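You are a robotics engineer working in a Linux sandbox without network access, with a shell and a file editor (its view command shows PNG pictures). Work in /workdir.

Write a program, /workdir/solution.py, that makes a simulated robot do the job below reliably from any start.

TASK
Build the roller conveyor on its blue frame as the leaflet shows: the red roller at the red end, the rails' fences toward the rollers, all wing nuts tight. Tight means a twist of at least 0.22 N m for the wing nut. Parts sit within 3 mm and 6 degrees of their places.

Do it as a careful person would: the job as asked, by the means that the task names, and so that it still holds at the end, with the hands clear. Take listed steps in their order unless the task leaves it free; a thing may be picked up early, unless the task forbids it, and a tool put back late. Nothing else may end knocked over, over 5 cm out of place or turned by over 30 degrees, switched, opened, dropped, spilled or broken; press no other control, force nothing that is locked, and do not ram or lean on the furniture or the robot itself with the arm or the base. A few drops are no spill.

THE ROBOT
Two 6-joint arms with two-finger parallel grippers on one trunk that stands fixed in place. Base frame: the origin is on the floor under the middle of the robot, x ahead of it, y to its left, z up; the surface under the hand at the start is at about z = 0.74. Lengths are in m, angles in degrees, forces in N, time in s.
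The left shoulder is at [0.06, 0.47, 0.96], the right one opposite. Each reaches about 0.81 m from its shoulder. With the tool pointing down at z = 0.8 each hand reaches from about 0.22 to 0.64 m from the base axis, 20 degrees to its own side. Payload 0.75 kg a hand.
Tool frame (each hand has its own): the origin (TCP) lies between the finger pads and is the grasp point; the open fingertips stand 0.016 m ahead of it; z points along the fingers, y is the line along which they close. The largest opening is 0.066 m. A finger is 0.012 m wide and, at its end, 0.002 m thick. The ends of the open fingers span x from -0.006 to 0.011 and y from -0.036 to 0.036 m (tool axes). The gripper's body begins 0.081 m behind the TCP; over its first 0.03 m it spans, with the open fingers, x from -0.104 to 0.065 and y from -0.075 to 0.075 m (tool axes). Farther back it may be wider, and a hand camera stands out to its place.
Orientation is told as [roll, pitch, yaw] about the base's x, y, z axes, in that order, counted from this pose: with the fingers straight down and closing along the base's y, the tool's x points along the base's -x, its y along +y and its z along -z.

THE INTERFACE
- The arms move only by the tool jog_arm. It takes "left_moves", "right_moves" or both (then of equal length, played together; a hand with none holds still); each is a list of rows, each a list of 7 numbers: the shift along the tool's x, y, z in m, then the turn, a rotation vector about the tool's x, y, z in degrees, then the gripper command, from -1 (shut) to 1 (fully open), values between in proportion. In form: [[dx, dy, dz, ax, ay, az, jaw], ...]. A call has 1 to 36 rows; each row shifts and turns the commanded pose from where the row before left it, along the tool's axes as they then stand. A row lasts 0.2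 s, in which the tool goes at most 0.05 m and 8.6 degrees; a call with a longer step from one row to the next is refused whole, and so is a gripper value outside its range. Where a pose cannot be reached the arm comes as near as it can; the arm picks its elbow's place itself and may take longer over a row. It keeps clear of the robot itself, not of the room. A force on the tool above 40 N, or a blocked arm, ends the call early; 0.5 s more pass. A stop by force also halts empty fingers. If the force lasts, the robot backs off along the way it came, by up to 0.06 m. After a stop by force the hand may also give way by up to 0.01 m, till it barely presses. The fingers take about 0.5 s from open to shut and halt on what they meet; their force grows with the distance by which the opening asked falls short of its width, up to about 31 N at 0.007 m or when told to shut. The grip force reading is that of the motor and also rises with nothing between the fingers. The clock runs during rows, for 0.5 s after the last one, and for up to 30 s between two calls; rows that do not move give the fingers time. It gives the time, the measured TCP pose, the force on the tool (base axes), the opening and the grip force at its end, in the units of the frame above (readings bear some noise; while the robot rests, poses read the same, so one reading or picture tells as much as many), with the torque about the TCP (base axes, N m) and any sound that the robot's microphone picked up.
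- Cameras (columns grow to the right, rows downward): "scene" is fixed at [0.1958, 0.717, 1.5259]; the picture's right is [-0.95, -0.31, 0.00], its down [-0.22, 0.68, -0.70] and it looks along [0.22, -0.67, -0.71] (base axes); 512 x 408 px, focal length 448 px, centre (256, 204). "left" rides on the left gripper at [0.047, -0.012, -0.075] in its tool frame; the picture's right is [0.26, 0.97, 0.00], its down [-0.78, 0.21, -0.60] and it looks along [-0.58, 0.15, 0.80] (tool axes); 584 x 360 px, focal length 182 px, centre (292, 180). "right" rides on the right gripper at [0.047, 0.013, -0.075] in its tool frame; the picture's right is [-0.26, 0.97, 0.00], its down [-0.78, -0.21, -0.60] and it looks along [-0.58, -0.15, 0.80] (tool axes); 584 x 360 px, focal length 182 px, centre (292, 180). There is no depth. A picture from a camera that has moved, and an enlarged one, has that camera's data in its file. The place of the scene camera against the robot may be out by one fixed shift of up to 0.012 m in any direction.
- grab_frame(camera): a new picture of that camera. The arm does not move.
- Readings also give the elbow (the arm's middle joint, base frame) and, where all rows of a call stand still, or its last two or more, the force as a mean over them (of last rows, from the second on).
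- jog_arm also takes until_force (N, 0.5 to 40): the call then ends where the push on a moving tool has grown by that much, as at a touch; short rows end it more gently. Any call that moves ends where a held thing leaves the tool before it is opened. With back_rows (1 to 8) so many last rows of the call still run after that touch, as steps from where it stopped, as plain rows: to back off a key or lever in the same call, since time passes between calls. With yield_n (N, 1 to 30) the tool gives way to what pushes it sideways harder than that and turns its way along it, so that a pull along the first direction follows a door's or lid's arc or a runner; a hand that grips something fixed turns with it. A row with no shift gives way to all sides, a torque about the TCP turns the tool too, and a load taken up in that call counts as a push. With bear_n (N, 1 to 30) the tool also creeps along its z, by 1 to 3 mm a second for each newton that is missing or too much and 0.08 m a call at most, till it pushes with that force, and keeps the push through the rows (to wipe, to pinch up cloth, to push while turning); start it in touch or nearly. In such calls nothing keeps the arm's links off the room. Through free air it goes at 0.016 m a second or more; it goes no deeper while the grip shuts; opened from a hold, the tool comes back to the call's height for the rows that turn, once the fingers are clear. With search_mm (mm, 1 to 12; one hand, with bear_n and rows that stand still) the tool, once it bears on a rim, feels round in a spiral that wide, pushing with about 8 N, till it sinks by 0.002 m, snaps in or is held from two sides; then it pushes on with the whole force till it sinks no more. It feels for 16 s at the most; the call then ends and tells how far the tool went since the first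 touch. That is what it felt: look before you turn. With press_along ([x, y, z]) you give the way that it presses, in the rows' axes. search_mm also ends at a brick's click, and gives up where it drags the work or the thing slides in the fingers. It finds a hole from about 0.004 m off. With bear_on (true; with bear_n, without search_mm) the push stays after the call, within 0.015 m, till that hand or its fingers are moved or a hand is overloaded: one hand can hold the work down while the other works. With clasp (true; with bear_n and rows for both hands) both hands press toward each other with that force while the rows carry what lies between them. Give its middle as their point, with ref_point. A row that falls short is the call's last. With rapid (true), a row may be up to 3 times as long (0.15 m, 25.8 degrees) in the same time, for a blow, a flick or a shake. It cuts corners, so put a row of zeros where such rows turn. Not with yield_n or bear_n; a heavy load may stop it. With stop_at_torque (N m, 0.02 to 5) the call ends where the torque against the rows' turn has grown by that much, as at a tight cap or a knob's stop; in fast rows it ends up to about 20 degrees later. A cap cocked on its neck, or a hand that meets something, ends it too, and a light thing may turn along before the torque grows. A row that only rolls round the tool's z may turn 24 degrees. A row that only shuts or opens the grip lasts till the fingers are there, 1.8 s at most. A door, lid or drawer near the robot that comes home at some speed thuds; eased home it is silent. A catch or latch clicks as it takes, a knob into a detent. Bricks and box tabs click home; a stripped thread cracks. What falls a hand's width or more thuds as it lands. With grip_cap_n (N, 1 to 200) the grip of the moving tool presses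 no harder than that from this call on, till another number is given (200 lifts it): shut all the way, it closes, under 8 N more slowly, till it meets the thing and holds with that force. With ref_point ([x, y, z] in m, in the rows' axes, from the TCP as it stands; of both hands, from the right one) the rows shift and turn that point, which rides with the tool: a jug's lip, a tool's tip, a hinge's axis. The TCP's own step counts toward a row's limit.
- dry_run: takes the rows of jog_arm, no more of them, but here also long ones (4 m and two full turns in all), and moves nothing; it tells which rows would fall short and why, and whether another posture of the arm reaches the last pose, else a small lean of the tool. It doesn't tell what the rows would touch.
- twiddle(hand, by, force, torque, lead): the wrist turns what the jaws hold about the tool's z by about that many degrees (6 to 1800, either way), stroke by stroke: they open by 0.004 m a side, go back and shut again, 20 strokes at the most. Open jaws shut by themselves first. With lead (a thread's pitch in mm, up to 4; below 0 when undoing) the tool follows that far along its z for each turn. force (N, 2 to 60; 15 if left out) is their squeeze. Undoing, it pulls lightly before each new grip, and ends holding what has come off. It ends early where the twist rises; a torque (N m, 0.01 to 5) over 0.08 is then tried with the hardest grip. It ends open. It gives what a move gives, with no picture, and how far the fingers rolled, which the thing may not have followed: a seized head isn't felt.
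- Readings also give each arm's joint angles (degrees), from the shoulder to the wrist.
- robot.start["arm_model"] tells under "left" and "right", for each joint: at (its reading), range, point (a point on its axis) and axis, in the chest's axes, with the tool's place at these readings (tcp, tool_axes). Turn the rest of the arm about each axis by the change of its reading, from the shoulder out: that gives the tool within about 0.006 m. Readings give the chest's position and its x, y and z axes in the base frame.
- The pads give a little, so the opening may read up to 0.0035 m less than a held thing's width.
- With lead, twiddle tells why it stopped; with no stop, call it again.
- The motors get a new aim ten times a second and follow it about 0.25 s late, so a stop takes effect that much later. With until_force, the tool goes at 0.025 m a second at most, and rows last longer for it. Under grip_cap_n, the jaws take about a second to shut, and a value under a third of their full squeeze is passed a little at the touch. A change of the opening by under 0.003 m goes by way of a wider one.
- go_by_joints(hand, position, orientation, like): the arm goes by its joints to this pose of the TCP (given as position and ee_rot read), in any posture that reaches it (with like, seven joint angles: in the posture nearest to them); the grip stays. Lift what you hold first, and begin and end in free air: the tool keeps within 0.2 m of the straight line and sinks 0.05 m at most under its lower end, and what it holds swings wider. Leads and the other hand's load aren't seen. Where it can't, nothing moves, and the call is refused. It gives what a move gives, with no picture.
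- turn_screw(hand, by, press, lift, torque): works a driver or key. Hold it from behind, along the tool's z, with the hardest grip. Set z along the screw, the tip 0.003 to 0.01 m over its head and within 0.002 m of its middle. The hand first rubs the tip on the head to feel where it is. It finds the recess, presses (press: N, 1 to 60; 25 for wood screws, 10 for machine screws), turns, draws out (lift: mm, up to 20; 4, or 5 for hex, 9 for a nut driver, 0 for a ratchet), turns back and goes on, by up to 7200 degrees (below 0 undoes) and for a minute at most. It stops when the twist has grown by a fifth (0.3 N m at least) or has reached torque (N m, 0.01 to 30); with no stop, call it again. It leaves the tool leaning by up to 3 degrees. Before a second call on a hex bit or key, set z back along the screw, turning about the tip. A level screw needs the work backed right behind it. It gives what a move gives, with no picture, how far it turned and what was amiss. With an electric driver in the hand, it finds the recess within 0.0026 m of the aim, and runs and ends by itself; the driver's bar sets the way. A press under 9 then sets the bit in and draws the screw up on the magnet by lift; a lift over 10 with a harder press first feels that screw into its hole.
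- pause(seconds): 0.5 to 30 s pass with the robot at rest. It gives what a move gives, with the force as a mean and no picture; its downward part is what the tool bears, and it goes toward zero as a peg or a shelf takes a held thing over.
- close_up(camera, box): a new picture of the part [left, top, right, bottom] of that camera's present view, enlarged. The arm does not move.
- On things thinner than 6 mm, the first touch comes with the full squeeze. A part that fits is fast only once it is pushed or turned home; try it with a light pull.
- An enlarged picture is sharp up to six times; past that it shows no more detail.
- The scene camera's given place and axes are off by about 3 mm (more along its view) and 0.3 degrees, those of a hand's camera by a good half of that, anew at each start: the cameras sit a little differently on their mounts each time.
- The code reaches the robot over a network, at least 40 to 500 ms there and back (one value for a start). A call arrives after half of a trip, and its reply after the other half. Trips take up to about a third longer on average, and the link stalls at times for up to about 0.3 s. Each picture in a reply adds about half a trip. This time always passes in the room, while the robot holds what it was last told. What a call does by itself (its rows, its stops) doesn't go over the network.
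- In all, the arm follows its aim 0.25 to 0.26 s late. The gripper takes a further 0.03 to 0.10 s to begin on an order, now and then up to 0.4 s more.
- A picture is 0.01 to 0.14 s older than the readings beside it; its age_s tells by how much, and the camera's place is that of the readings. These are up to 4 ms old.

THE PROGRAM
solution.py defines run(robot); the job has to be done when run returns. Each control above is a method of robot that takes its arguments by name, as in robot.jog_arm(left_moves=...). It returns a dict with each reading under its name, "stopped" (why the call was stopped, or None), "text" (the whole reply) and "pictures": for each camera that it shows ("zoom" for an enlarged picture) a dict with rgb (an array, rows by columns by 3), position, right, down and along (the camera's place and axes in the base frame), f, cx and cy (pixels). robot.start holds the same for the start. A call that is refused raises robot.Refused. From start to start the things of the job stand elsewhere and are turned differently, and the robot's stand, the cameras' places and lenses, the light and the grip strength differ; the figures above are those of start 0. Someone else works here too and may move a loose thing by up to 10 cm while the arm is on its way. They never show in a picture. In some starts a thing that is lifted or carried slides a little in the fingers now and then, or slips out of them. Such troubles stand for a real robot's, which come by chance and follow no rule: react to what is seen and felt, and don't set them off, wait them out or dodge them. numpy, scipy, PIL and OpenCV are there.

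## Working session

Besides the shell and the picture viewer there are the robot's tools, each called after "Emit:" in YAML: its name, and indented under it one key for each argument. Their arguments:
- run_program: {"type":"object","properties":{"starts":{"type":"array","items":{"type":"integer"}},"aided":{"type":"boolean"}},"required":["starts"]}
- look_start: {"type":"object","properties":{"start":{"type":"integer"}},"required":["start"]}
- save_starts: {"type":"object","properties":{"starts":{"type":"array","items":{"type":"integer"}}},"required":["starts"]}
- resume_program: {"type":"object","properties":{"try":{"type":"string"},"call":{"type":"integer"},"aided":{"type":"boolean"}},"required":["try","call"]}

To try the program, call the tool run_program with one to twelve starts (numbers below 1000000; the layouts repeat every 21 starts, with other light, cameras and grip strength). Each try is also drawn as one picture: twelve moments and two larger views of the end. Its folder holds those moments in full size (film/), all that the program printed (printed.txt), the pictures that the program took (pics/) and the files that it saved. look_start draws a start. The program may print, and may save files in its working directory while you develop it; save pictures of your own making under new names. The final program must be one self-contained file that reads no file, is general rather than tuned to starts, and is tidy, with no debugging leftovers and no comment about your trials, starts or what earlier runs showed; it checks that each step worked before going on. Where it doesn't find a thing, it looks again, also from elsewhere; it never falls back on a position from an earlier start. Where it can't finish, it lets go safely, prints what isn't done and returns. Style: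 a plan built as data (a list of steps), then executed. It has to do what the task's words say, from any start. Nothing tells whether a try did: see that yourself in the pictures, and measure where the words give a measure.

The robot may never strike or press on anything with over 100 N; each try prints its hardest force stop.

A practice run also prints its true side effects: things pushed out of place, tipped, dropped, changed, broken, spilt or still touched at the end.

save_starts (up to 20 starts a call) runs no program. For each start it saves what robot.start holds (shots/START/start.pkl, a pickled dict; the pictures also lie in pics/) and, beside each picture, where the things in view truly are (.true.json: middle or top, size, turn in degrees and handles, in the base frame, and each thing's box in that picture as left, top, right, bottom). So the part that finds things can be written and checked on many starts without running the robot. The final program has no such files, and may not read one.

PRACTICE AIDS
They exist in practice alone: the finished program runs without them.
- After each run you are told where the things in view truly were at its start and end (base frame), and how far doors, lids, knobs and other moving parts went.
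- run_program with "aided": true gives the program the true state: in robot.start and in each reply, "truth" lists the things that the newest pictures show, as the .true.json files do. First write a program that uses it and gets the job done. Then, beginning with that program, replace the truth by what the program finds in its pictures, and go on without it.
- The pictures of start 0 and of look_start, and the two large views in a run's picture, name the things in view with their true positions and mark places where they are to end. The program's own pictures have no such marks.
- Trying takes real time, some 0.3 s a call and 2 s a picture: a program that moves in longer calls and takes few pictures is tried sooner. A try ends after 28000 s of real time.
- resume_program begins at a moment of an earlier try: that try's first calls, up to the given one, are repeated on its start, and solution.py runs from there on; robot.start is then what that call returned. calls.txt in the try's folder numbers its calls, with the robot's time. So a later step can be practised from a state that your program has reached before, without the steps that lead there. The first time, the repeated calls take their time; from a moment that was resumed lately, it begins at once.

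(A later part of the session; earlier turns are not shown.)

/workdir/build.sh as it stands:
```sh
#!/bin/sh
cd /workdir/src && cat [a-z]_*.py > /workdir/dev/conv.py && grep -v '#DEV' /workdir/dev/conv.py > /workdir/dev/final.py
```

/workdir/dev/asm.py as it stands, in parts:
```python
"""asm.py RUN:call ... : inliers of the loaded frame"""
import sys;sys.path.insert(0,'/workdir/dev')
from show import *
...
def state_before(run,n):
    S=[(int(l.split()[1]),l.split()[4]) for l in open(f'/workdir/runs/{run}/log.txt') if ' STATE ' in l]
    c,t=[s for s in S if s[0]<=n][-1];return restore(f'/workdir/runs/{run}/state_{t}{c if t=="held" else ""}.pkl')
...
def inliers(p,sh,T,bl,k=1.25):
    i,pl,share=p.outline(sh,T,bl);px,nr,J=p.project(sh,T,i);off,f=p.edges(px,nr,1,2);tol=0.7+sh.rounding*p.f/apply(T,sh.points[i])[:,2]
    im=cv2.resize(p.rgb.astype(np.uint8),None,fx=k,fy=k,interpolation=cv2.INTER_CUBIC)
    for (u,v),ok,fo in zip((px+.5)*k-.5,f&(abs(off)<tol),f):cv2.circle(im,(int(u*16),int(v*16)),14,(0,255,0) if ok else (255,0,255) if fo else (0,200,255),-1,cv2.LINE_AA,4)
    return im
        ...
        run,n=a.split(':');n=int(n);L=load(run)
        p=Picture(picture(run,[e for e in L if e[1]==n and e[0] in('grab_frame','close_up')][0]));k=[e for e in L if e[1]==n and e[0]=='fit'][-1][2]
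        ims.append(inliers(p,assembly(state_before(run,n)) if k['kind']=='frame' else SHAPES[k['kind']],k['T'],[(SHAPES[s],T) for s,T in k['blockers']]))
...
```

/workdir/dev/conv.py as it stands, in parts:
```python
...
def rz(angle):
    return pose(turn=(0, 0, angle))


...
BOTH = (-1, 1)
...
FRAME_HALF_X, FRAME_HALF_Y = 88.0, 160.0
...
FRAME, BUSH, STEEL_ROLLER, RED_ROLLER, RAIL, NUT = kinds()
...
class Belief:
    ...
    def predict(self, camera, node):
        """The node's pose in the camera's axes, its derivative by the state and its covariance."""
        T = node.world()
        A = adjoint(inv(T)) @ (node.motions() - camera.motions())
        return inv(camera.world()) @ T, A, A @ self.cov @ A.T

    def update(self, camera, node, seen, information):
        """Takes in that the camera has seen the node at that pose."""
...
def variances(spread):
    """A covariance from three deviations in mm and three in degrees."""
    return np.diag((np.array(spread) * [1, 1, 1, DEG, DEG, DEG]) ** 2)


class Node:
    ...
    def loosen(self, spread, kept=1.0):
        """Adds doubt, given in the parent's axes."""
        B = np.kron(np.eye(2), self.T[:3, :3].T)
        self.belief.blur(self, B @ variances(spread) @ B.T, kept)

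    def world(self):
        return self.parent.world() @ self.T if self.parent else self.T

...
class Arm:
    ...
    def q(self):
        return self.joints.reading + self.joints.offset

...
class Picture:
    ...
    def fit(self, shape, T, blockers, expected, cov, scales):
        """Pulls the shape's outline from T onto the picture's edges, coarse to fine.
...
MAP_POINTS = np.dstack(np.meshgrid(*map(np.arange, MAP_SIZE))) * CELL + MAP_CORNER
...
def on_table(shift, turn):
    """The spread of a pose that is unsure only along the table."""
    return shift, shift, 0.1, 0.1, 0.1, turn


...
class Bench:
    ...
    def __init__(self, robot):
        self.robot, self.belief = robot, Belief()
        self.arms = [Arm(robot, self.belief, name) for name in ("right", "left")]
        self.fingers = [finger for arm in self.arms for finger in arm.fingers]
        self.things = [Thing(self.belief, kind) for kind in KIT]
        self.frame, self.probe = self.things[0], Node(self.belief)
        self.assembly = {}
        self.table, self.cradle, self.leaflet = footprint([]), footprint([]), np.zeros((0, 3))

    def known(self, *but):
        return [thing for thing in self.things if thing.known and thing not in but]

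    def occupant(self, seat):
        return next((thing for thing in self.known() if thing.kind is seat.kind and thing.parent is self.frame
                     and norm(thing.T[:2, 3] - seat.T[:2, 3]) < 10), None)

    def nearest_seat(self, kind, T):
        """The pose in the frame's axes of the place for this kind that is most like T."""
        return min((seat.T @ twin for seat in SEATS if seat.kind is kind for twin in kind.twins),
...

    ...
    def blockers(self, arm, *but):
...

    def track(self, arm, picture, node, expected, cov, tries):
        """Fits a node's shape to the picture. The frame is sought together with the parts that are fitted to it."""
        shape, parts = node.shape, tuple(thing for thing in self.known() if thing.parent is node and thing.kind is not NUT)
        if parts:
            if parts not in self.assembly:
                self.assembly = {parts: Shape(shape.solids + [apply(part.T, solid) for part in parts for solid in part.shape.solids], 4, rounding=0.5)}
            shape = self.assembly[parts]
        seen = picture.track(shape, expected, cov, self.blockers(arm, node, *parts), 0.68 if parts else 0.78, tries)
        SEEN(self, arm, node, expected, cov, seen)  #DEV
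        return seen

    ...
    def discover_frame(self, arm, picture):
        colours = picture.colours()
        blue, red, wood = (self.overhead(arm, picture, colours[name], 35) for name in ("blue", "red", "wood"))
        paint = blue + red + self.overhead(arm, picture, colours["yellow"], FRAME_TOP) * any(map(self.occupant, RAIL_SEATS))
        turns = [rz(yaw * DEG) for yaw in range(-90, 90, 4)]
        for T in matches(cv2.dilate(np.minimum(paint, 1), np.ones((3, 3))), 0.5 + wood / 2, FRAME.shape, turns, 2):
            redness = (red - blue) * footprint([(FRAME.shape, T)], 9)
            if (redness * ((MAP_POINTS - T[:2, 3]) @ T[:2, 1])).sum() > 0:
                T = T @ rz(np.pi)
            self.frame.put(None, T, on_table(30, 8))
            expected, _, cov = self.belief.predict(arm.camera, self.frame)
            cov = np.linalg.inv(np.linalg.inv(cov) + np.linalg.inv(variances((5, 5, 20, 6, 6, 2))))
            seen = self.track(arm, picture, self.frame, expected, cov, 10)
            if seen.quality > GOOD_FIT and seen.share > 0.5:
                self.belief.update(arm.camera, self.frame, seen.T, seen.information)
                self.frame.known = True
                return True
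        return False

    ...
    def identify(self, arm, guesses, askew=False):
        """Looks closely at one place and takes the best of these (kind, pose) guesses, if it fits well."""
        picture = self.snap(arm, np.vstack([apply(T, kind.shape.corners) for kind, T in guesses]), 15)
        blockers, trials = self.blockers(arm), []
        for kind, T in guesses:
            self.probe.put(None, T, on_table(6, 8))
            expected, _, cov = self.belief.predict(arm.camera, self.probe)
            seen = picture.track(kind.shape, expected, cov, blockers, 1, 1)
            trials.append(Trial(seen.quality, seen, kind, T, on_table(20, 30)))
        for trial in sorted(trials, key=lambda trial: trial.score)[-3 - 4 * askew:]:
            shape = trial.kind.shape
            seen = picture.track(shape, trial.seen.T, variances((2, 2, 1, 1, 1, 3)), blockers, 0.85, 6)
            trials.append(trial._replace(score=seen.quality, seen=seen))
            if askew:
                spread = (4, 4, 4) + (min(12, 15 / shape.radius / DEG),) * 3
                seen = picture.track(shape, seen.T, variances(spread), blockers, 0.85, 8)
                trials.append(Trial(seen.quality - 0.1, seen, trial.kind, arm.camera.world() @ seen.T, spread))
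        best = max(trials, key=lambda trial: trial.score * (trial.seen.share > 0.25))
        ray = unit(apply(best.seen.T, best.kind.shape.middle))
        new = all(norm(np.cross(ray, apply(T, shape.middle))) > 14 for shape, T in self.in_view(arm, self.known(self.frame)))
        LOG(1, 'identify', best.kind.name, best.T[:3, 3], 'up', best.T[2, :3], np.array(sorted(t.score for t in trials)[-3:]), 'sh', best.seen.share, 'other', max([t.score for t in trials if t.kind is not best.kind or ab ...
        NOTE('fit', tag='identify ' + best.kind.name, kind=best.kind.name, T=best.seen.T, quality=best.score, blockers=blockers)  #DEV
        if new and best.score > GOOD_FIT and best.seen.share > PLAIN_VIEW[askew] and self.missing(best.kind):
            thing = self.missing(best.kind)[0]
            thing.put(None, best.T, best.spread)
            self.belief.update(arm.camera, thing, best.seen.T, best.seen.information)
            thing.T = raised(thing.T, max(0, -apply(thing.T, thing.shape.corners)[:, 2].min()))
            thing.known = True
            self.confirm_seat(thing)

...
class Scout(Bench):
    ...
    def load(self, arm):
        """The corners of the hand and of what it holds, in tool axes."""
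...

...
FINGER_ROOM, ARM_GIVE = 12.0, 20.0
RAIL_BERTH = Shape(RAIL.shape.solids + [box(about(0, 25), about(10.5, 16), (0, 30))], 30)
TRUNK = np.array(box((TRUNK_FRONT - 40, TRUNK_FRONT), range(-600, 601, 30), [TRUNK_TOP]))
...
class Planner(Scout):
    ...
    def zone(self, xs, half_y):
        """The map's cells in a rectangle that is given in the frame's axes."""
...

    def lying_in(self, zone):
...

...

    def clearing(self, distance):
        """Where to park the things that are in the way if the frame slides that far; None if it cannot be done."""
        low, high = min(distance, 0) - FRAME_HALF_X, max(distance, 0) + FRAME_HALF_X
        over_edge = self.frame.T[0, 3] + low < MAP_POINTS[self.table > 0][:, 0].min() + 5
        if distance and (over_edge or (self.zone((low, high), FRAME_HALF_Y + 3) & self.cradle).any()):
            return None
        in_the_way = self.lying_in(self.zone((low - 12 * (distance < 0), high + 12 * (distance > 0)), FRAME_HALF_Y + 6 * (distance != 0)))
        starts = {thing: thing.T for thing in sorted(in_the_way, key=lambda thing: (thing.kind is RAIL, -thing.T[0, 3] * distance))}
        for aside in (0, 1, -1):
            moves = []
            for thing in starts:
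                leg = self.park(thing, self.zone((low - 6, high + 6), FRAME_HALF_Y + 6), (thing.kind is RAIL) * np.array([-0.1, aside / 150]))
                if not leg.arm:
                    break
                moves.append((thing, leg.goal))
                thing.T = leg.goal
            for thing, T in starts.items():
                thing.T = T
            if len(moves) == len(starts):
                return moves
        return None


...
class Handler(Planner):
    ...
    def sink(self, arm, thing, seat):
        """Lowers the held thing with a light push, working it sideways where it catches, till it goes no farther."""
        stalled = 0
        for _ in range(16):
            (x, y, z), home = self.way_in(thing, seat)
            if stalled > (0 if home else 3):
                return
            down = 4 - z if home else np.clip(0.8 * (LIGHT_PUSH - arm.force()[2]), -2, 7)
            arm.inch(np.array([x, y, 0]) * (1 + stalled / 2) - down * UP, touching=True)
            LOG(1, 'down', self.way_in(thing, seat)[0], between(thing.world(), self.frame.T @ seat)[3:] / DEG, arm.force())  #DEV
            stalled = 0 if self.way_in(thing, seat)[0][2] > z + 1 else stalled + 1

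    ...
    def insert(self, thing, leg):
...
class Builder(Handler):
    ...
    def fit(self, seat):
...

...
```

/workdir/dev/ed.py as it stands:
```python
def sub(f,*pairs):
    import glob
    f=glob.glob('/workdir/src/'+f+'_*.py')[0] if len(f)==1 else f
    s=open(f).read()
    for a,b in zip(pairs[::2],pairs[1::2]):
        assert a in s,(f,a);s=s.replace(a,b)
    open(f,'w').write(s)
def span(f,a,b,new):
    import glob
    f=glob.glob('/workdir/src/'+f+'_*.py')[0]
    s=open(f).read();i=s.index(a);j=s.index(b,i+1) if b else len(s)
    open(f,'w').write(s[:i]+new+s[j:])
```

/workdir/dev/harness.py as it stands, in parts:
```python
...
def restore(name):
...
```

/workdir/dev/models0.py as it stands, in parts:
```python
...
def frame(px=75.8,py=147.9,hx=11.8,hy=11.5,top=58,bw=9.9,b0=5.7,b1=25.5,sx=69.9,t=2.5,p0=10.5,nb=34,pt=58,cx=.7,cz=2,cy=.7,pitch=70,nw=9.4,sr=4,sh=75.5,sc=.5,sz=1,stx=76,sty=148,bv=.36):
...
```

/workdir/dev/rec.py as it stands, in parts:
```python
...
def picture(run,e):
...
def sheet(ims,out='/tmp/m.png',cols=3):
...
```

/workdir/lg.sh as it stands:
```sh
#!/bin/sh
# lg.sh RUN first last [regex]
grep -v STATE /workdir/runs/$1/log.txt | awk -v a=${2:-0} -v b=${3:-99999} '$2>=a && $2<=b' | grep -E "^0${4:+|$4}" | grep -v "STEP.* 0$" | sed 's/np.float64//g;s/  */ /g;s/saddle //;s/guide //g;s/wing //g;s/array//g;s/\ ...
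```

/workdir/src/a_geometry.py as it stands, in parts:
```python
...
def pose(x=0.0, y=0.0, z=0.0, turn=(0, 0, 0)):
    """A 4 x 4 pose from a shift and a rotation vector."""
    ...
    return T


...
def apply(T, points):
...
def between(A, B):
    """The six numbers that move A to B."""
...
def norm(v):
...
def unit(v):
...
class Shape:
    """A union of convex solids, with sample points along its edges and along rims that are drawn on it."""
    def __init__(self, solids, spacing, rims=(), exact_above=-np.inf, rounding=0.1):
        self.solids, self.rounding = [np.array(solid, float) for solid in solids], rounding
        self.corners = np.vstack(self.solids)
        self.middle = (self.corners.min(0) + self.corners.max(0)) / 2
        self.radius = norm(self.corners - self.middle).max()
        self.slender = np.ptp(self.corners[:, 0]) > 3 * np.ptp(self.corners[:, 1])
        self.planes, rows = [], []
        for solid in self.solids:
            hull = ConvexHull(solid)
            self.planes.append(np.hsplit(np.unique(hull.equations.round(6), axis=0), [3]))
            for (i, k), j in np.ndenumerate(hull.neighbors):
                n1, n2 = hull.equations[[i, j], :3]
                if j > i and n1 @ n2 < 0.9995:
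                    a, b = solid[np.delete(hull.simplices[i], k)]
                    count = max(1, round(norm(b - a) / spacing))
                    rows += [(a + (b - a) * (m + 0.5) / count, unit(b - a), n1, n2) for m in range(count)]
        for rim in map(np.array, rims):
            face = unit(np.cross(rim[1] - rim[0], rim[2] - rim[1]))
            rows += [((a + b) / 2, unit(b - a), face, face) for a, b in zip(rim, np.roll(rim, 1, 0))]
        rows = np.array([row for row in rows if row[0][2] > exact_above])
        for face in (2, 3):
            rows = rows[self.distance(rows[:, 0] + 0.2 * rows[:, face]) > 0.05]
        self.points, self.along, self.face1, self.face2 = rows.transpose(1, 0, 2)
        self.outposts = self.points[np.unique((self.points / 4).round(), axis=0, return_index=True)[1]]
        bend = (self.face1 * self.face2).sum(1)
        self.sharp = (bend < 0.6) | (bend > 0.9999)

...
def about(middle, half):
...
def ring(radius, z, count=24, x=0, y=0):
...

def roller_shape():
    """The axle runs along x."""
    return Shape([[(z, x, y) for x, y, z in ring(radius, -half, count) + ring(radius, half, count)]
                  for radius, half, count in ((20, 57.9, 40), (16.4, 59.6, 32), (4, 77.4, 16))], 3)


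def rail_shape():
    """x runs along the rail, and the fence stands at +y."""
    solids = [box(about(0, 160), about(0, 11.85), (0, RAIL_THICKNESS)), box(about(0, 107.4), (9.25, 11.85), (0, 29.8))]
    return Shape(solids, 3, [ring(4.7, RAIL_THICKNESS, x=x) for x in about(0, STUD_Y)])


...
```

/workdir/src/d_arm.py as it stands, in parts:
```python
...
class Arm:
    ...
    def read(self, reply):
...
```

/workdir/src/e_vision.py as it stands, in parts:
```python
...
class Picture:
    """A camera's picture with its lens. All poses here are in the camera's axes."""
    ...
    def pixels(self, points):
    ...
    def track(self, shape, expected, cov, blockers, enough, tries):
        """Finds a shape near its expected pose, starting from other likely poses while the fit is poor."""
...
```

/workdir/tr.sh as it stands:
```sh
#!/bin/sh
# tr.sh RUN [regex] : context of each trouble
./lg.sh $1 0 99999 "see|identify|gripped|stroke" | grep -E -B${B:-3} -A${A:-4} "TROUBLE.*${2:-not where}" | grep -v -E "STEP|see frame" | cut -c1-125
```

View /tmp/m.png

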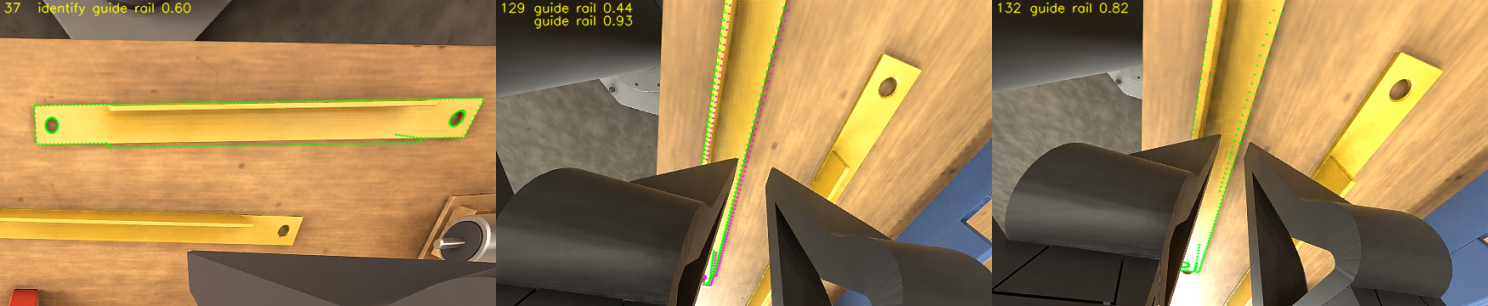

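```bash
cd /workdir && for r in 28 40; do ./lg.sh 024_start$r 0 9999 "see nut|see wing|down|identify" | grep -B8 -A1 "TROUBLE the nut has not" | cut -c1-125; done;  B=6 A=5 ./tr.sh 024_start40 "nut is not"; for r in 20 27 34; do B=3 A=2 ./tr.sh 024_start$r "bush is not"; done; grep -c BLOCKED runs/024*/log.txt | cut -d: -f2 | tr '\n' ' '
```

```text
1145 1810s see nut q 0.96 sh 0.95 chi 0 [0 -0.1 0.1] [-0.1 0 0 ]
1149 1813s see nut q 0.96 sh 0.95 chi 0 [0.1 -0.1 0.1] [-0.1 -0.1 0 ]
1153 1818s down [-1.29 -0.96 -3.44] [-0.13 0.28 0.13] [2.1 1.6 0.4]
1154 1820s down [-1.09 -0.94 -2.1 ] [0.01 -0.29 0.11] [-5.4 -4.7 7 ]
1155 1821s down [-0.55 -0.63 -1.7 ] [0.08 -0.4 -0.09] [4.5 4.4 3.3]
1156 1821s see nut q 0.97 sh 0.95 chi 0 [0 -0 0.1] [-0 -0 0.1]
1158 1826s see nut q 0.93 sh 0.95 chi 0 [0.1 -0 0.1] [-0.1 -0.1 -0.1]
1159 1828s started [0.39 0.01 1.94] rose 1.83 [-5.5, -4.3, -0.2] in tool [0.08 0.21 17.91]
1159 1828s TROUBLE the nut has not taken the thread
1159 1828s STEP 21 screw a nut tight at the red end 1
906 1299s down [0.04 0.14 -0.95] [-0.29 0.67 0.12] [7 -4 0.9]
907 1300s down [-0.11 0.32 -2.46] [-0.21 0.55 0.13] [-8.6 5.5 1.1]
908 1302s down [-2.41 0.97 -4.04] [-0.34 0.88 0.22] [-6.6 3.1 2.9]
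909 1304s down [0.95 -0.32 0.03] [-0.16 0.33 0.13] [11.6 -7.8 -1.3]
910 1305s down [-0.31 0.32 -1.16] [-0.21 0.55 0.13] [-11.2 7.7 0.8]
911 1305s see nut q 0.95 sh 0.94 chi 0 [-0.1 0 -0.1] [0 0 -0.1]
913 1310s see nut q 0.96 sh 0.94 chi 0 [0 -0 -0] [-0.4 -0.2 0.3]
914 1312s started [0.83 -0.92 4.02] rose 4.31 [-5.2, 3.4, -1.4] in tool [-0.04 0.06 19.42]
914 1312s TROUBLE the nut has not taken the thread
914 1312s STEP 18 screw a nut tight at the blue end 1
1236 1807s stroke 65.18 0.11 15.50 [3.3, 2.2, -0.5]
1239 1810s see nut q 0.97 sh 0.94 chi 0 [-0.2 0.9 -0.1] [0.1 0 -0.1]
1245 1820s stroke 64.40 0.08 15.80 [-2.0, -0.7, 0.0]
1249 1823s see nut q 0.19 sh 0.99 chi 1 [-0.1 0.1 0.5] [-0 -0 3.3]
1249 1823s see nut q 0.50 sh 0.96 chi 2 [-0.1 1 1.5] [-0 -0 -25.1]
1249 1823s TROUBLE the nut is not where it was thought to be
1254 1833s identify nut [514.16 -125.41 67.7 ] up [0 0 1] [0.84 0.96 0.98] sh 1.00 other 0 36
1257 1842s see nut q 0.81 sh 1.00 chi 1 [1.4 -0.1 0.5] [0.1 -0 0.1]
219 344s pick bush [323 -345 0] right cost 0.01 lean 0 w 14 to [393 -86 32]
221 350s see bush q 0.00 sh 1.00 chi 0 [-0 0 -0] [-0 0 -0]
221 350s see bush q 0.00 sh 1.00 chi 0 [0 0 0] [0 -0 0]
221 350s TROUBLE the bush is not where it was thought to be
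195 250s pick bush [295 -298 0] right cost 0.02 lean 0 w 14 to [379 -136 32]
198 259s see bush q 0.00 sh 1.00 chi 0 [0 0 0] [0 0 -0]
198 259s see bush q 0.00 sh 1.00 chi 0 [0 0 0] [-0 0 -0]
198 259s TROUBLE the bush is not where it was thought to be
425 658s pick bush [640 -110 0] right cost 4.65 lean 30 w 26 to [282 150 0]
428 666s see bush q 0.00 sh 1.00 chi 0 [0 0 0] [-0 -0 -0]
428 666s see bush q 0.00 sh 1.00 chi 0 [0 0 0] [-0 0 0]
428 666s TROUBLE the bush is not where it was thought to be
3 0 0 0 0 0 3 1 0 1 0 0 
```

```bash
cd /workdir && ./lg.sh 024_start40 899 910 "inch|settle" | cut -c1-125; ./lg.sh 024_start40 1245 1275 "stroke" | cut -c1-125;  grep -h " off \| twists" runs/024_*/log.txt | awk '/ off /{gsub(/\[/,"");printf "%s ",$7}'; echo; grep -h "frame at" runs/024_*/log.txt | tr -d ']' | awk '{printf "%s ",$NF}'; echo;  grep -h "centre" runs/024_start{21,35}/log.txt | cut -c1-80 | tail -22
```

```text
899 1291s inch [0.06 -0.47 3.41] cmd [1.06 -3.47 3.41] went [1.65 -2.59 4.66] F [11.6, -7.5, -2.3]
900 1292s inch [-1.45 1.79 -0.57] cmd [-0.45 7.29 0.68] went [-3.15 1.92 -1.09] F [12.4, -9.0, -2.3]
901 1293s inch [1.29 0.14 0.35] cmd [1.29 0.14 -4.65] went [1.5 -0.39 -0.13] F [9.2, -6.6, -1.3]
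902 1294s inch [-0.11 0.54 0.46] cmd [-0.11 0.54 1.71] went [-0.6 0.4 -0.69] F [10.6, -6.9, -1.5]
903 1295s inch [0.45 0.16 1.04] cmd [1.45 -0.84 -1.46] went [-0.3 0.3 0.11] F [-1.6, 1.5, -2.2]
904 1296s inch [0.75 -0.1 0.95] cmd [0.75 0.4 -0.3 ] went [-0.1 0.2 0.3] F [-6.1, 3.0, -2.0]
905 1297s inch [0.83 -0.27 0.69] cmd [0.33 -0.27 -0.56] went [0.9 0.21 1.09] F [-7.2, 4.5, -2.1]
905 1297s settle 7 [0.04 -0.51 -0.28] [-0.12 0.01 -0.13]
906 1299s inch [0.04 -0.51 -7 ] cmd [-5.96 -3.01 -10.75] went [-0.11 -0.57 -7.38] F [7.0, -4.0, 0.9]
907 1300s inch [0.04 0.14 -4.95] cmd [3.04 -0.86 -2.45] went [0.2 -0.2 1.51] F [-8.6, 5.5, 1.1]
908 1302s inch [-0.17 0.48 -6.32] cmd [3.33 4.48 -0.07] went [2.2 -0.59 1.57] F [-6.6, 3.1, 2.9]
909 1304s inch [-4.83 1.93 -4.88] cmd [-7.33 -3.07 7.62] went [-3.18 1.15 -4.09] F [11.6, -7.8, -1.3]
910 1305s inch [0.95 -0.32 -3.97] cmd [3.95 -1.82 -7.72] went [1.2 -0.59 1.19] F [-11.2, 7.7, 0.8]
1245 1820s stroke 64.40 0.08 15.80 [-2.0, -0.7, 0.0]
1249 1823s TROUBLE the nut is not where it was thought to be
1249 1823s STEP 21 screw a nut tight at the red end 1
1268 1856s stroke 66.81 0.07 15.50 [-2.5, -0.5, 2.5]
1275 1866s stroke 65.92 0.21 15.40 [2.3, 3.0, 2.0]
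1.84 1.56 1.4 1.95 0.01 -1.01 1.43 1.33 -1.21 -0.14 0.8 -0.83 -0.63 -0.95 -1.08 -0.25 1.21 0.09 0.72 2.12 2.63 -0.2 0.21 0.46 -0.4 0.13 -0.3 0.46 0.82 0.87 1.02 1.43 0.53 1.16 -0.32 -0.79 -0.75 -1.02 -2.4 -0.97 -0.68 -1.23 -0.02 -1.17 1.61 1.18 1.43 2.36 0.83 1.11 1.38 -0.44 -1.36 -0.74 -0.8 -0.57 -0.38 -0.08 -1.59 -2.35 -0.44 -0.13 -1.16 -0.72 
-1.35 -0.85 -1.61 -1.85 0.2 -3. -3.42 -1.41 -1.6 -2.11 -1.09 0.75 1.03 0.59 0.75 -0.2 1.67 1.16 0.3 0.64 0.26 1.46 2.28 -1.56 -1.38 -0.79 -2.86 -1.66 
1 703 1118s   centre [ 1.58 34.65 50.34] [-9.7 12.3 -0.8]
1 704 1119s   centre [ 1.58 34.65 50.34] [-5.7  7.8  0.2]
1 705 1120s   centre [ 1.9  34.43 50.24] [ 3.4 -2.  -0.4]
1 706 1121s   centre [ 2.12 34.31 49.84] [ 5.4 -5.2  1.1]
1 707 1122s   centre [ 1.84 34.4  49.23] [ 10.4 -10.    1.5]
1 708 1123s   centre [ 1.76 34.47 49.33] [  9.5 -10.    0.3]
1 709 1124s   centre [ 1.68 34.57 49.33] [10.1 -9.2  1.4]
1 710 1126s   centre [ 1.39 34.75 49.33] [11.1 -9.3 -0.7]
1 711 1127s   centre [-0.47 35.05 49.22] [ 10.7 -10.8   0. ]
1 756 1189s   centre [  1.1  104.96  52.81] [-8.4 10.5 -1.2]
1 757 1190s   centre [  1.2  104.86  52.81] [-0.3  1.1 -1.7]
1 758 1191s   centre [  1.41 104.86  52.7 ] [ 2.2 -0.1 -0.4]
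1 759 1192s   centre [  1.04 104.86  51.1 ] [ 5.1 -4.5 -2.9]
1 760 1193s   centre [  0.44 104.86  49.7 ] [ 7.7 -6.2  0. ]
1 787 1234s   centre [   1.62 -104.19   49.96] [-5.4 -6.2 -1.2]
1 788 1236s   centre [   1.62 -104.19   49.96] [-0.5 -2.7 -0.6]
1 789 1237s   centre [   1.62 -104.2    49.86] [ 0.7 -1.2 -0.3]
1 790 1238s   centre [   1.64 -104.11   49.74] [ 3.7  3.1 -0.2]
1 791 1239s   centre [   1.47 -104.2    49.44] [8.5 5.3 0.5]
1 792 1240s   centre [   1.17 -104.39   49.42] [ 9.2  4.9 -0.8]
1 793 1241s   centre [  -0.62 -104.61   49.22] [7.5 5.6 0.4]
0 1366 2216s STEP 24 centre the rollers between their bushes 0
```

```bash
cd /workdir && for r in 20 21 23 24 27 28 30 34 35 40; do echo -n "$r: "; grep -h " off " runs/024_start$r/log.txt | awk '{gsub(/\[/,"");printf "%s ",$7}'; echo; done; python - <<'EOF'
import numpy as np
D={20:([(545,-84),(545,-14),(549,56),(549,127)],[(619,-128),(467,-125),(473,171),(625,168),(469,22),(623,20)]),
21:([(498,-35),(499,36),(497,106),(497,176)],[(424,-78),(573,220),(576,-76),(421,218),(423,70),(574,73)]),
24:([(496,-34),(498,36),(499,106),(500,177)],[(572,-77),(420,-75),(424,221),(576,219),(422,72),(575,70)]),
27:([(499,-134),(499,-64),(499,5),(499,75)],[(420,-177),(572,-178),(421,119),(573,118),(427,-65),(567,-65)]),
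28:([(496,-132),(497,-63),(494,7),(494,78)],[(571,-175),(419,-176),(570,121),(418,120),(425,-63),(564,-62)]),
30:([(496,-131),(495,-62),(495,8),(493,78)],[(421,-176),(573,-174),(418,120),(570,122),(425,7),(565,9)]),
34:([(498,-136),(499,-65),(499,4),(497,75)],[(573,-178),(421,-178),(572,118),(420,118),(427,-65),(567,-65)]),
35:([(497,-137),(496,-67),(492,3),(490,73)],[(575,-177),(423,-182),(413,114),(565,119),(425,-69),(565,-64)]),
40:([(536,-88),(542,-19),(545,51),(550,121)],[(610,-136),(459,-126),(628,160),(476,169),(606,-92),(468,-84)])}
for k,(R,N) in D.items():
    N=np.array(N,float);c=N.mean(0);a=N[:4][N[:4,1]>c[1]].mean(0)-N[:4][N[:4,1]<c[1]].mean(0);a/=np.linalg.norm(a)
    print(k,((np.array(R)-c)@[a[1],-a[0]]).round(1))
EOF
```

```text
20: 1.84 1.56 1.4 1.95 0.01 -1.01 1.43 1.33 
21: -1.21 -0.14 0.8 -0.83 
23: -0.63 -0.95 -1.08 -0.25 
24: 1.21 0.09 0.72 2.12 2.63 -0.2 0.21 0.46 -0.4 0.13 -0.3 0.46 
27: 0.82 0.87 1.02 1.43 
28: 0.53 1.16 -0.32 -0.79 
30: -0.75 -1.02 -2.4 -0.97 -0.68 -1.23 -0.02 -1.17 
34: 1.61 1.18 1.43 2.36 0.83 1.11 1.38 -0.44 
35: -1.36 -0.74 -0.8 -0.57 
40: -0.38 -0.08 -1.59 -2.35 -0.44 -0.13 -1.16 -0.72 
20 [ 1.1 -0.3  2.3  0.9]
21 [-1.6  0.1 -1.1 -0.4]
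24 [-0.7  0.3  0.4  0.4]
27 [2.6 2.4 2.2 1.9]
28 [ 1.2  2.4 -0.3 -0.1]
30 [-0.5 -0.8 -0.1 -1.4]
34 [1.  2.3 2.5 0.7]
35 [-0.5  0.9 -0.8 -0.4]
40 [-1.   0.9 -0.3  0.6]
```

```bash
cd /workdir && export OMP_NUM_THREADS=1 && cat > /tmp/g.py <<'EOF'
import sys;sys.path.insert(0,'/workdir/dev')
from asm import *
G.level=-1
TR={20:[1.1,-0.3,2.3,0.9],21:[-1.6,0.1,-1.1,-0.4],24:[-0.7,0.3,0.4,0.4],27:[2.6,2.4,2.2,1.9],28:[1.2,2.4,-0.3,-0.1],30:[-0.5,-0.8,-0.1,-1.4],34:[1,2.3,2.5,0.7],35:[-0.5,0.9,-0.8,-0.4],40:[-1,0.9,-0.3,0.6]}
E=[];ims=[]
for r,tr in TR.items():
    run=f'024_start{r}';L=load(run);calls={e[1]:e for e in L if e[0] in('grab_frame','close_up','jog_arm')}
    ns=[int(l.split()[1]) for l in open(f'/workdir/runs/{run}/log.txt') if ' off ' in l][-4:]
    for seat,n,t in zip(ROLLER_SEATS,ns,tr):
        b=restore(f'/workdir/runs/{run}/state_24.pkl');arm=b.arms[calls[n][2]['camera']=='left'];arm.read(calls[n-2][3]);ro=b.occupant(seat)
        for s in ROLLER_SEATS:o=b.occupant(s);o.put(b.frame,b.nearest_seat(o.kind,o.world()),.5)
        pf,pr=(Picture(picture(run,calls[k])) for k in(n-1,n))
        parts=[t for t in b.known() if t.parent is b.frame and t.kind in(BUSH,RAIL)]
        sh=Shape(FRAME.shape.solids+[apply(p.T,s) for p in parts for s in p.shape.solids],4,rounding=.5)
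        b.frame.loosen(on_table(1,.3))
        ex,_,cov=b.belief.predict(arm.camera,b.frame);sf=pf.track(sh,ex,cov,b.blockers(arm,b.frame,*parts),.8,3)
        sz=pr.track(sh,sf.T,variances((.5,.5,.5,.1,.1,.1)),b.blockers(arm,b.frame,*parts),.8,3)
        b.belief.update(arm.camera,b.frame,sf.T,sf.information)
        sr=pr.track(ro.shape,sf.T@ro.T,variances((2,.5,.5,.5,.5,.5)),b.blockers(arm,ro),.9,3)
        row=[(inv(s.T)@sr.T)[0,3]-t for s in(sf,sz)]+[sf.quality,sz.quality,sr.quality,inv(sf.T)[0,3]];E.append(row);print(r,t,np.array(row))
        if (r,t) in((27,2.4),(21,-1.1),(35,.9),(28,2.4)):ims.append(inliers(pr,ro.shape,sr.T,b.blockers(arm,ro),1.7)[:,330:680])
E=np.array(E);print(E.mean(0),E.std(0));sheet(ims,cols=4)
EOF
python /tmp/g.py
```

```text
20 1.1 [  -1.34   -1.38    0.9     0.92    0.87 -121.92]
20 -0.3 [  -0.05    0.07    0.94    0.8     0.83 -101.56]
20 2.3 [  0.48   0.44   0.96   0.93   0.96 -89.91]
20 0.9 [  0.36   0.3    0.93   0.93   0.92 -78.59]
21 -1.6 [  0.2    0.08   0.86   0.92   0.88 -96.74]
21 0.1 [ -0.34  -0.5    0.95   0.91   0.92 -87.68]
21 -1.1 [  1.88   1.87   0.85   0.83   0.86 -62.9 ]
21 -0.4 [ -0.47  -0.53   0.89   0.93   0.96 -45.1 ]
24 -0.7 [  0.24   0.25   0.9    0.87   0.82 -73.07]
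24 0.3 [ -0.28  -0.31   0.94   0.98   0.96 -95.3 ]
24 0.4 [  0.36   0.2    0.87   0.88   0.9  -61.55]
24 0.4 [  0.11   0.14   0.88   0.9    0.96 -46.02]
27 2.6 [ -1.86  -1.81   0.87   0.86   0.95 -62.51]
27 2.4 [ -1.59  -1.64   0.9    0.83   0.95 -72.78]
27 2.2 [ -1.49  -1.53   0.94   0.87   0.96 -83.38]
27 1.9 [  -0.65   -0.62    0.8     0.82    1.   -105.29]
28 1.2 [ -0.51  -0.51   0.87   0.86   0.97 -62.49]
28 2.4 [ -1.18  -1.22   0.84   0.88   0.97 -73.43]
28 -0.3 [ -0.06  -0.09   0.89   0.82   1.   -85.13]
28 -0.1 [  -0.9    -0.95    0.86    0.98    0.95 -104.09]
30 -0.5 [ -0.14  -0.07   0.9    0.94   0.87 -62.19]
30 -0.8 [ -0.44  -0.45   0.83   0.91   0.96 -78.33]
30 -0.1 [  0.19  -0.     0.9    0.99   0.98 -85.59]
30 -1.4 [   0.31    0.13    0.86    0.89    1.   -107.06]
34 1 [ -0.19  -0.18   0.84   0.81   0.79 -60.23]
34 2.3 [ -1.15  -1.13   0.93   0.89   0.95 -74.03]
34 2.5 [ -1.24  -1.18   0.83   0.8    0.95 -84.53]
34 0.7 [  -0.96   -0.92    0.83    0.92    0.98 -105.61]
35 -0.5 [ -0.48  -0.42   0.85   0.9    0.78 -62.4 ]
35 0.9 [ -1.69  -1.66   0.9    0.94   0.96 -76.12]
35 -0.8 [ -0.05  -0.13   0.98   0.98   0.87 -88.09]
35 -0.4 [  -0.31   -0.43    0.91    0.95    0.93 -108.52]
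40 -1 [   0.29    0.24    0.91    0.91    0.89 -125.33]
40 0.9 [  -1.06   -1.15    0.89    0.95    0.95 -104.48]
40 -0.3 [ -0.94  -1.     0.98   0.99   0.99 -93.58]
40 0.6 [ -1.4   -1.55   0.94   0.94   0.95 -80.31]
[ -0.45  -0.49   0.89   0.9    0.93 -83.5 ] [ 0.77  0.76  0.04  0.06  0.06 19.51]
```

View /tmp/m.png

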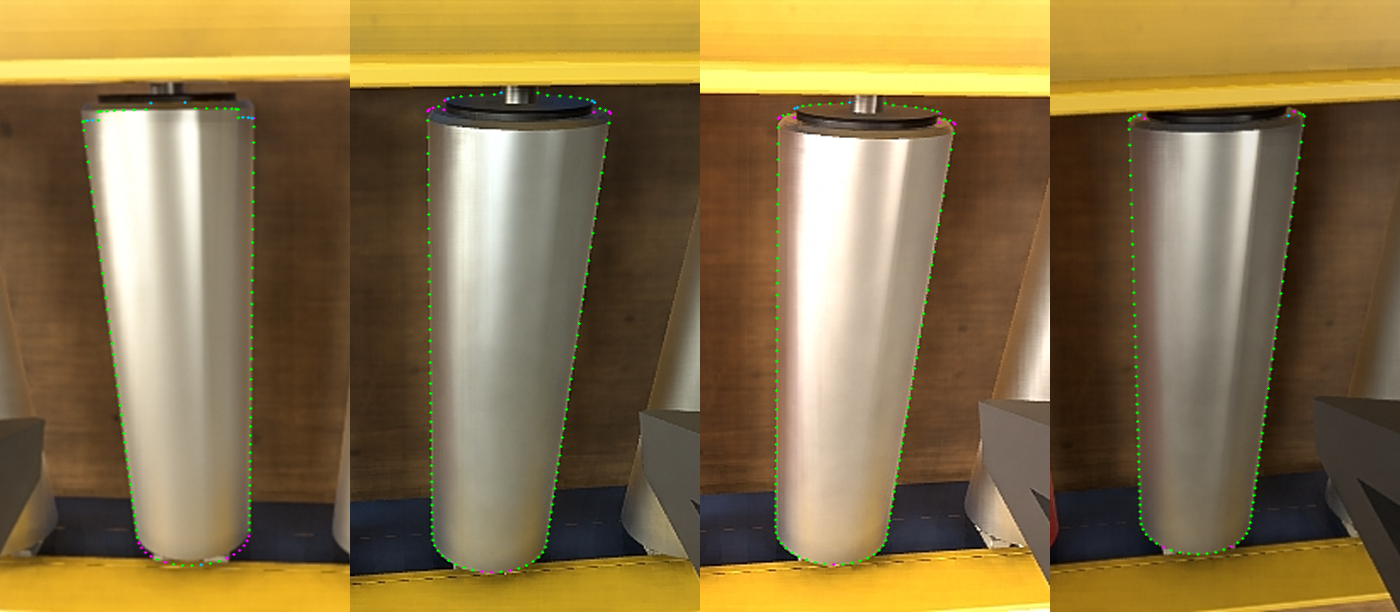

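```bash
cd /workdir && export OMP_NUM_THREADS=1 && cat > /tmp/g2.py <<'EOF'
import sys;sys.path.insert(0,'/workdir/dev')
from asm import *
# rectified views of both roller ends, in the plane through the axle that faces the camera
ims=[]
for run in ('024_start21','024_start24','024_start27','024_start35','024_start34','024_start28'):
    L=load(run);pics={e[1]:e for e in L if e[0] in('grab_frame','close_up')}
    C=[e for e in L if e[0]=='fit' and 'roller' in e[2]['kind'] and e[2]['quality']>.7 and abs(abs(inv(e[2]['T'])[0,3])-60)<6 and norm(e[2]['T'][:3,3])>150]
    for e in C[-1:]:
        p=Picture(picture(run,pics[e[1]]));T=e[2]['T'];eye=inv(T)[:3,3];s=np.sign(eye[0]);v=unit(np.array([0,-eye[2],eye[1]]))
        x,y=np.meshgrid(np.arange(50,66,1/12),np.arange(-24,24,1/12))
        im=cv2.remap(p.rgb,np.float32(p.pixels(apply(T,s*x[...,None]*[1,0,0]+y[...,None]*v))),None,cv2.INTER_CUBIC).clip(0,255)
        im=np.uint8(255*(im/255)**.6)
        for k in range(16):im[:6+6*(k%5==0),k*12]=255
        ims.append(im);print(run,e[1],eye,p.f)
sheet(ims,cols=6)
EOF
python /tmp/g2.py
```

```text
024_start21 1384 [-63.56  25.09 181.23] 358.5
024_start24 1503 [ 60.78 -25.08 175.26] 345.6
024_start27 1407 [-63.44 -44.02 171.51] 342.1
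024_start35 1370 [ 61.64  54.79 166.03] 338.9
024_start34 1493 [-61.48 -25.74 174.47] 346.8
024_start28 1481 [-63.21 -14.11 172.63] 335.1
```

View /tmp/m.png

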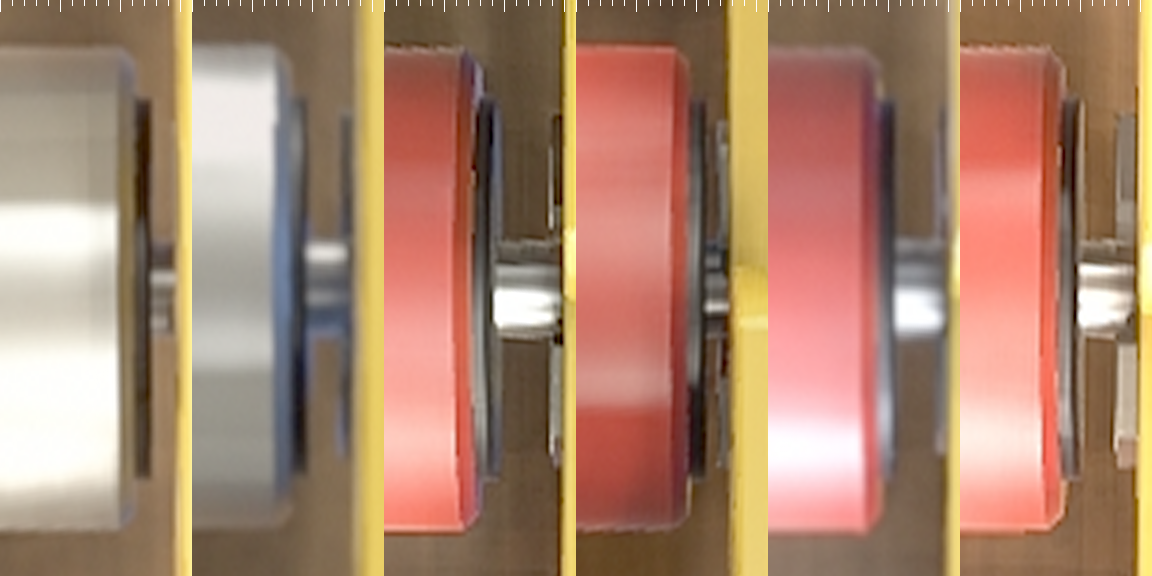

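```bash
cd /workdir && export OMP_NUM_THREADS=1 && cat > /tmp/e7.py <<'EOF'
import sys;sys.path.insert(0,'/workdir/dev')
from ed import *
span('a','def roller_shape','def rail_shape','''def roller_shape():
    """The axle runs along x."""
    tube, discs, axle = [(20, 57.7, 40), (18.8, 58.9, 40)], [(15.7, 60.1, 32)], [(4, 77.4, 16)]
    return Shape([[(end * z, x, y) for rim in rims for x, y, z in ring(*rim) for end in BOTH] for rims in (tube, discs, axle)], 3)


''')
sub('a','(bend < 0.6)','(bend < 0.75)')
EOF
python /tmp/e7.py; for L in 57.3 57.7 58.1; do sed -i -E "s/\[\(20, [0-9.]+, 40\), \(18.8, [0-9.]+, 40\)\], \[\(15.7, [0-9.]+, 32/[(20, $L, 40), (18.8, $(python -c "print(round($L+1.2,1))"), 40)], [(15.7, $(python -c "print(round($L+2.4,1))"), 32/" src/a_*.py; ./build.sh; echo $L; python /tmp/g.py | tail -1 & python dev/retrack.py 'roller' 024_start{20,21,24,27,34,35} | grep "^('red"; wait; done
```

```text
57.3
[ -0.31  -0.36   0.89   0.89   0.92 -83.49] [ 0.6   0.61  0.04  0.06  0.05 19.51]
('red roller', 'free') 150 old [0.7  0.79 0.89] new [0.6  0.71 0.88]
('red roller', 'held') 113 old [0.76 0.82 0.9 ] new [0.76 0.81 0.9 ]
('red roller', 'id') 6 old [0.66 0.71 0.84] new [0.7  0.72 0.81]
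57.7
[ -0.37  -0.41   0.89   0.9    0.93 -83.5 ] [ 0.6   0.61  0.04  0.06  0.05 19.51]
('red roller', 'free') 150 old [0.7  0.79 0.89] new [0.66 0.78 0.9 ]
('red roller', 'held') 113 old [0.76 0.82 0.9 ] new [0.75 0.83 0.91]
('red roller', 'id') 6 old [0.66 0.71 0.84] new [0.79 0.79 0.87]
58.1
[ -0.46  -0.51   0.89   0.9    0.93 -83.5 ] [ 0.62  0.62  0.04  0.06  0.05 19.51]
('red roller', 'free') 150 old [0.7  0.79 0.89] new [0.55 0.7  0.89]
('red roller', 'held') 113 old [0.76 0.82 0.9 ] new [0.73 0.81 0.88]
('red roller', 'id') 6 old [0.66 0.71 0.84] new [0.83 0.85 0.9 ]
```

```bash
cd /workdir && export OMP_NUM_THREADS=1 && python /tmp/e7.py 2>/dev/null; cat > /tmp/e8.py <<'EOF'
import sys;sys.path.insert(0,'/workdir/dev')
from ed import *
sub('f','''The frame is sought together with the parts that are fitted to it."""
        shape, parts = node.shape, tuple(thing for thing in self.known() if thing.parent is node and thing.kind is not NUT)
''','''The frame is sought together with its bushes and rails."""
        shape, parts = node.shape, tuple(thing for thing in self.known() if thing.parent is node and thing.shape in (BUSH.shape, RAIL.shape))
''','''            seen = picture.track(shape, trial.seen.T, variances((2, 2, 1, 1, 1, 3)), blockers, 0.85, 6)
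            trials.append(trial._replace(score=seen.quality, seen=seen))
''','''            for turn in [rz(np.pi)] * (trial.kind is RAIL) + [pose()]:
                seen = picture.track(shape, trial.seen.T @ turn, variances((2, 2, 1, 1, 1, 3)), blockers, 0.85, 6)
                trials.append(trial._replace(score=seen.quality, seen=seen, T=trial.T @ turn))
''','''        paint = blue + red + self.overhead''','''        if blue.sum() > 50:
            self.glimpse = np.median(MAP_POINTS[blue > 0.5], 0)
        paint = blue + red + self.overhead''','''        self.assembly = {}
''','''        self.assembly, self.glimpse = {}, None
''')
sub('h','''        over_edge = self.frame.T[0, 3] + low < MAP_POINTS[self.table > 0][:, 0].min() + 5
''','''        over_edge = distance < 0 and self.frame.T[0, 3] + low < MAP_POINTS[self.table > 0][:, 0].min() + 5
''','''        in_the_way = self.lying_in(self.zone((low - 12 * (distance < 0), high + 12 * (distance > 0)), FRAME_HALF_Y + 6 * (distance != 0)))
''','','sorted(in_the_way,','sorted(self.in_the_way(distance),','''    def clearing(self''','''    def in_the_way(self, distance):
        reach = distance + 12 * np.sign(distance)
        return self.lying_in(self.zone((min(reach, 0) - FRAME_HALF_X, max(reach, 0) + FRAME_HALF_X), FRAME_HALF_Y + 6 * (distance != 0)))

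    def clearing(self''','about(10.5, 16)','about(10.5, 21)')
sub('i','stalled > (0 if home else 3)','stalled > (1 if home else 3)')
sub('j','> 1.5]','> 1.3]')
EOF
python /tmp/e8.py; grep -n "20, 5" src/a_*.py; ./build.sh; cat > dev/reframe.py <<'EOF'
"""reframe.py RUN... : tracks the loaded frame again from the recorded expected poses"""
import sys;sys.path.insert(0,'/workdir/dev')
from asm import *
R=[]
for run in sys.argv[1:]:
    L=load(run);pics={e[1]:e for e in L if e[0] in('grab_frame','close_up')};cache={}
    first=int([l for l in open(f'/workdir/runs/{run}/log.txt') if 'STATE 11' in l][0].split()[1])
    for e in L:
        if e[0]=='fit' and e[2]['kind']=='frame' and e[1]>first:
            n=e[1];k=e[2];p=Picture(picture(run,pics[n]));b=state_before(run,n);T=k['T0']
            parts=[t for t in b.known() if t.parent is b.frame and t.shape in(BUSH.shape,RAIL.shape)]
            if len(parts) not in cache:cache[len(parts)]=Shape(FRAME.shape.solids+[apply(q.T,s) for q in parts for s in q.shape.solids],4,rounding=.3)
            bl=[(SHAPES[s],B) for s,B in k['blockers']]+[(t.shape,T@t.T) for t in b.known(*parts) if t.parent is b.frame]
            far=norm(between(T,k['T'])[:3])>2.5
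            s=p.track(cache[len(parts)],T,variances((5,5,1,.3,.3,2.5) if far else (1.5,1.5,.6,.2,.2,.4)),bl,.75,8)
            w=p.fit(cache[len(parts)],s.T@pose(7,7)@rz(.03),bl,s.T@pose(7,7)@rz(.03),variances((.3,.3,.3,.1,.1,.1)),[])
            R.append((k['quality'],s.quality,s.share,w.quality,*between(k['T'],s.T)[:3],int(run[9:]),n))
a=np.array(R);print(len(a),[np.percentile(a[:,j],[2,10,50,98]) for j in range(4)])
print(a[np.argsort(a[:,1])[:7]]);print(a[np.argsort(-norm(a[:,4:7]))[:6]])
EOF
python dev/reframe.py 024_start{23,37,20} > /tmp/d1.txt & python dev/reframe.py 024_start{28,40,34} > /tmp/d2.txt; wait; cat /tmp/d1.txt /tmp/d2.txt
```

```text
192:    tube, discs, axle = [(20, 57.7, 40), (18.8, 58.9, 40)], [(15.7, 60.1, 32)], [(4, 77.4, 16)]
198 [array([0.21, 0.47, 0.69, 0.9 ]), array([0.2 , 0.56, 0.79, 0.94]), array([0.06, 0.12, 0.22, 0.56]), array([0.08, 0.11, 0.18, 0.36])]
[[   0.13    0.18    0.47    0.13    0.28    1.82    0.21   23.   1333.  ]
 [   0.13    0.18    0.47    0.13    0.28    1.82    0.21   23.   1333.  ]
 [   0.21    0.19    0.57    0.15   -7.53   11.71    0.87   23.   1330.  ]
 [   0.21    0.19    0.57    0.15   -7.53   11.71    0.87   23.   1330.  ]
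 [   0.14    0.21    0.5     0.12    3.79   -9.47   -0.38   23.   1373.  ]
 [   0.14    0.21    0.5     0.12    3.79   -9.47   -0.38   23.   1373.  ]
 [   0.23    0.23    0.56    0.11  -17.84   18.82    1.01   23.   1370.  ]]
[[   0.23    0.23    0.56    0.11  -17.84   18.82    1.01   23.   1370.  ]
 [   0.23    0.23    0.56    0.11  -17.84   18.82    1.01   23.   1370.  ]
 [   0.21    0.19    0.57    0.15   -7.53   11.71    0.87   23.   1330.  ]
 [   0.21    0.19    0.57    0.15   -7.53   11.71    0.87   23.   1330.  ]
 [   0.14    0.21    0.5     0.12    3.79   -9.47   -0.38   23.   1373.  ]
 [   0.14    0.21    0.5     0.12    3.79   -9.47   -0.38   23.   1373.  ]]
183 [array([0.44, 0.54, 0.71, 0.87]), array([0.62, 0.71, 0.83, 0.94]), array([0.06, 0.11, 0.24, 0.56]), array([0.11, 0.13, 0.21, 0.35])]
[[   0.45    0.55    0.39    0.32   -1.61   -0.42    1.89   28.   1401.  ]
 [   0.45    0.55    0.39    0.32   -1.61   -0.42    1.89   28.   1401.  ]
 [   0.39    0.62    0.36    0.34   -0.37   18.41    0.23   28.   1390.  ]
 [   0.39    0.62    0.36    0.34   -0.37   18.41    0.23   28.   1390.  ]
 [   0.68    0.62    0.07    0.11    0.2     1.13   -0.32   40.    788.  ]
 [   0.53    0.63    0.61    0.31   -0.1    -7.39    0.35   28.   1405.  ]
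 [   0.53    0.63    0.61    0.31   -0.1    -7.39    0.35   28.   1405.  ]]
[[   0.39    0.62    0.36    0.34   -0.37   18.41    0.23   28.   1390.  ]
 [   0.39    0.62    0.36    0.34   -0.37   18.41    0.23   28.   1390.  ]
 [   0.45    0.75    0.29    0.24    0.02   10.6     0.18   28.   1392.  ]
 [   0.45    0.75    0.29    0.24    0.02   10.6     0.18   28.   1392.  ]
 [   0.49    0.74    0.3     0.26    0.09    8.43   -0.12   28.   1403.  ]
 [   0.49    0.74    0.3     0.26    0.09    8.43   -0.12   28.   1403.  ]]
```

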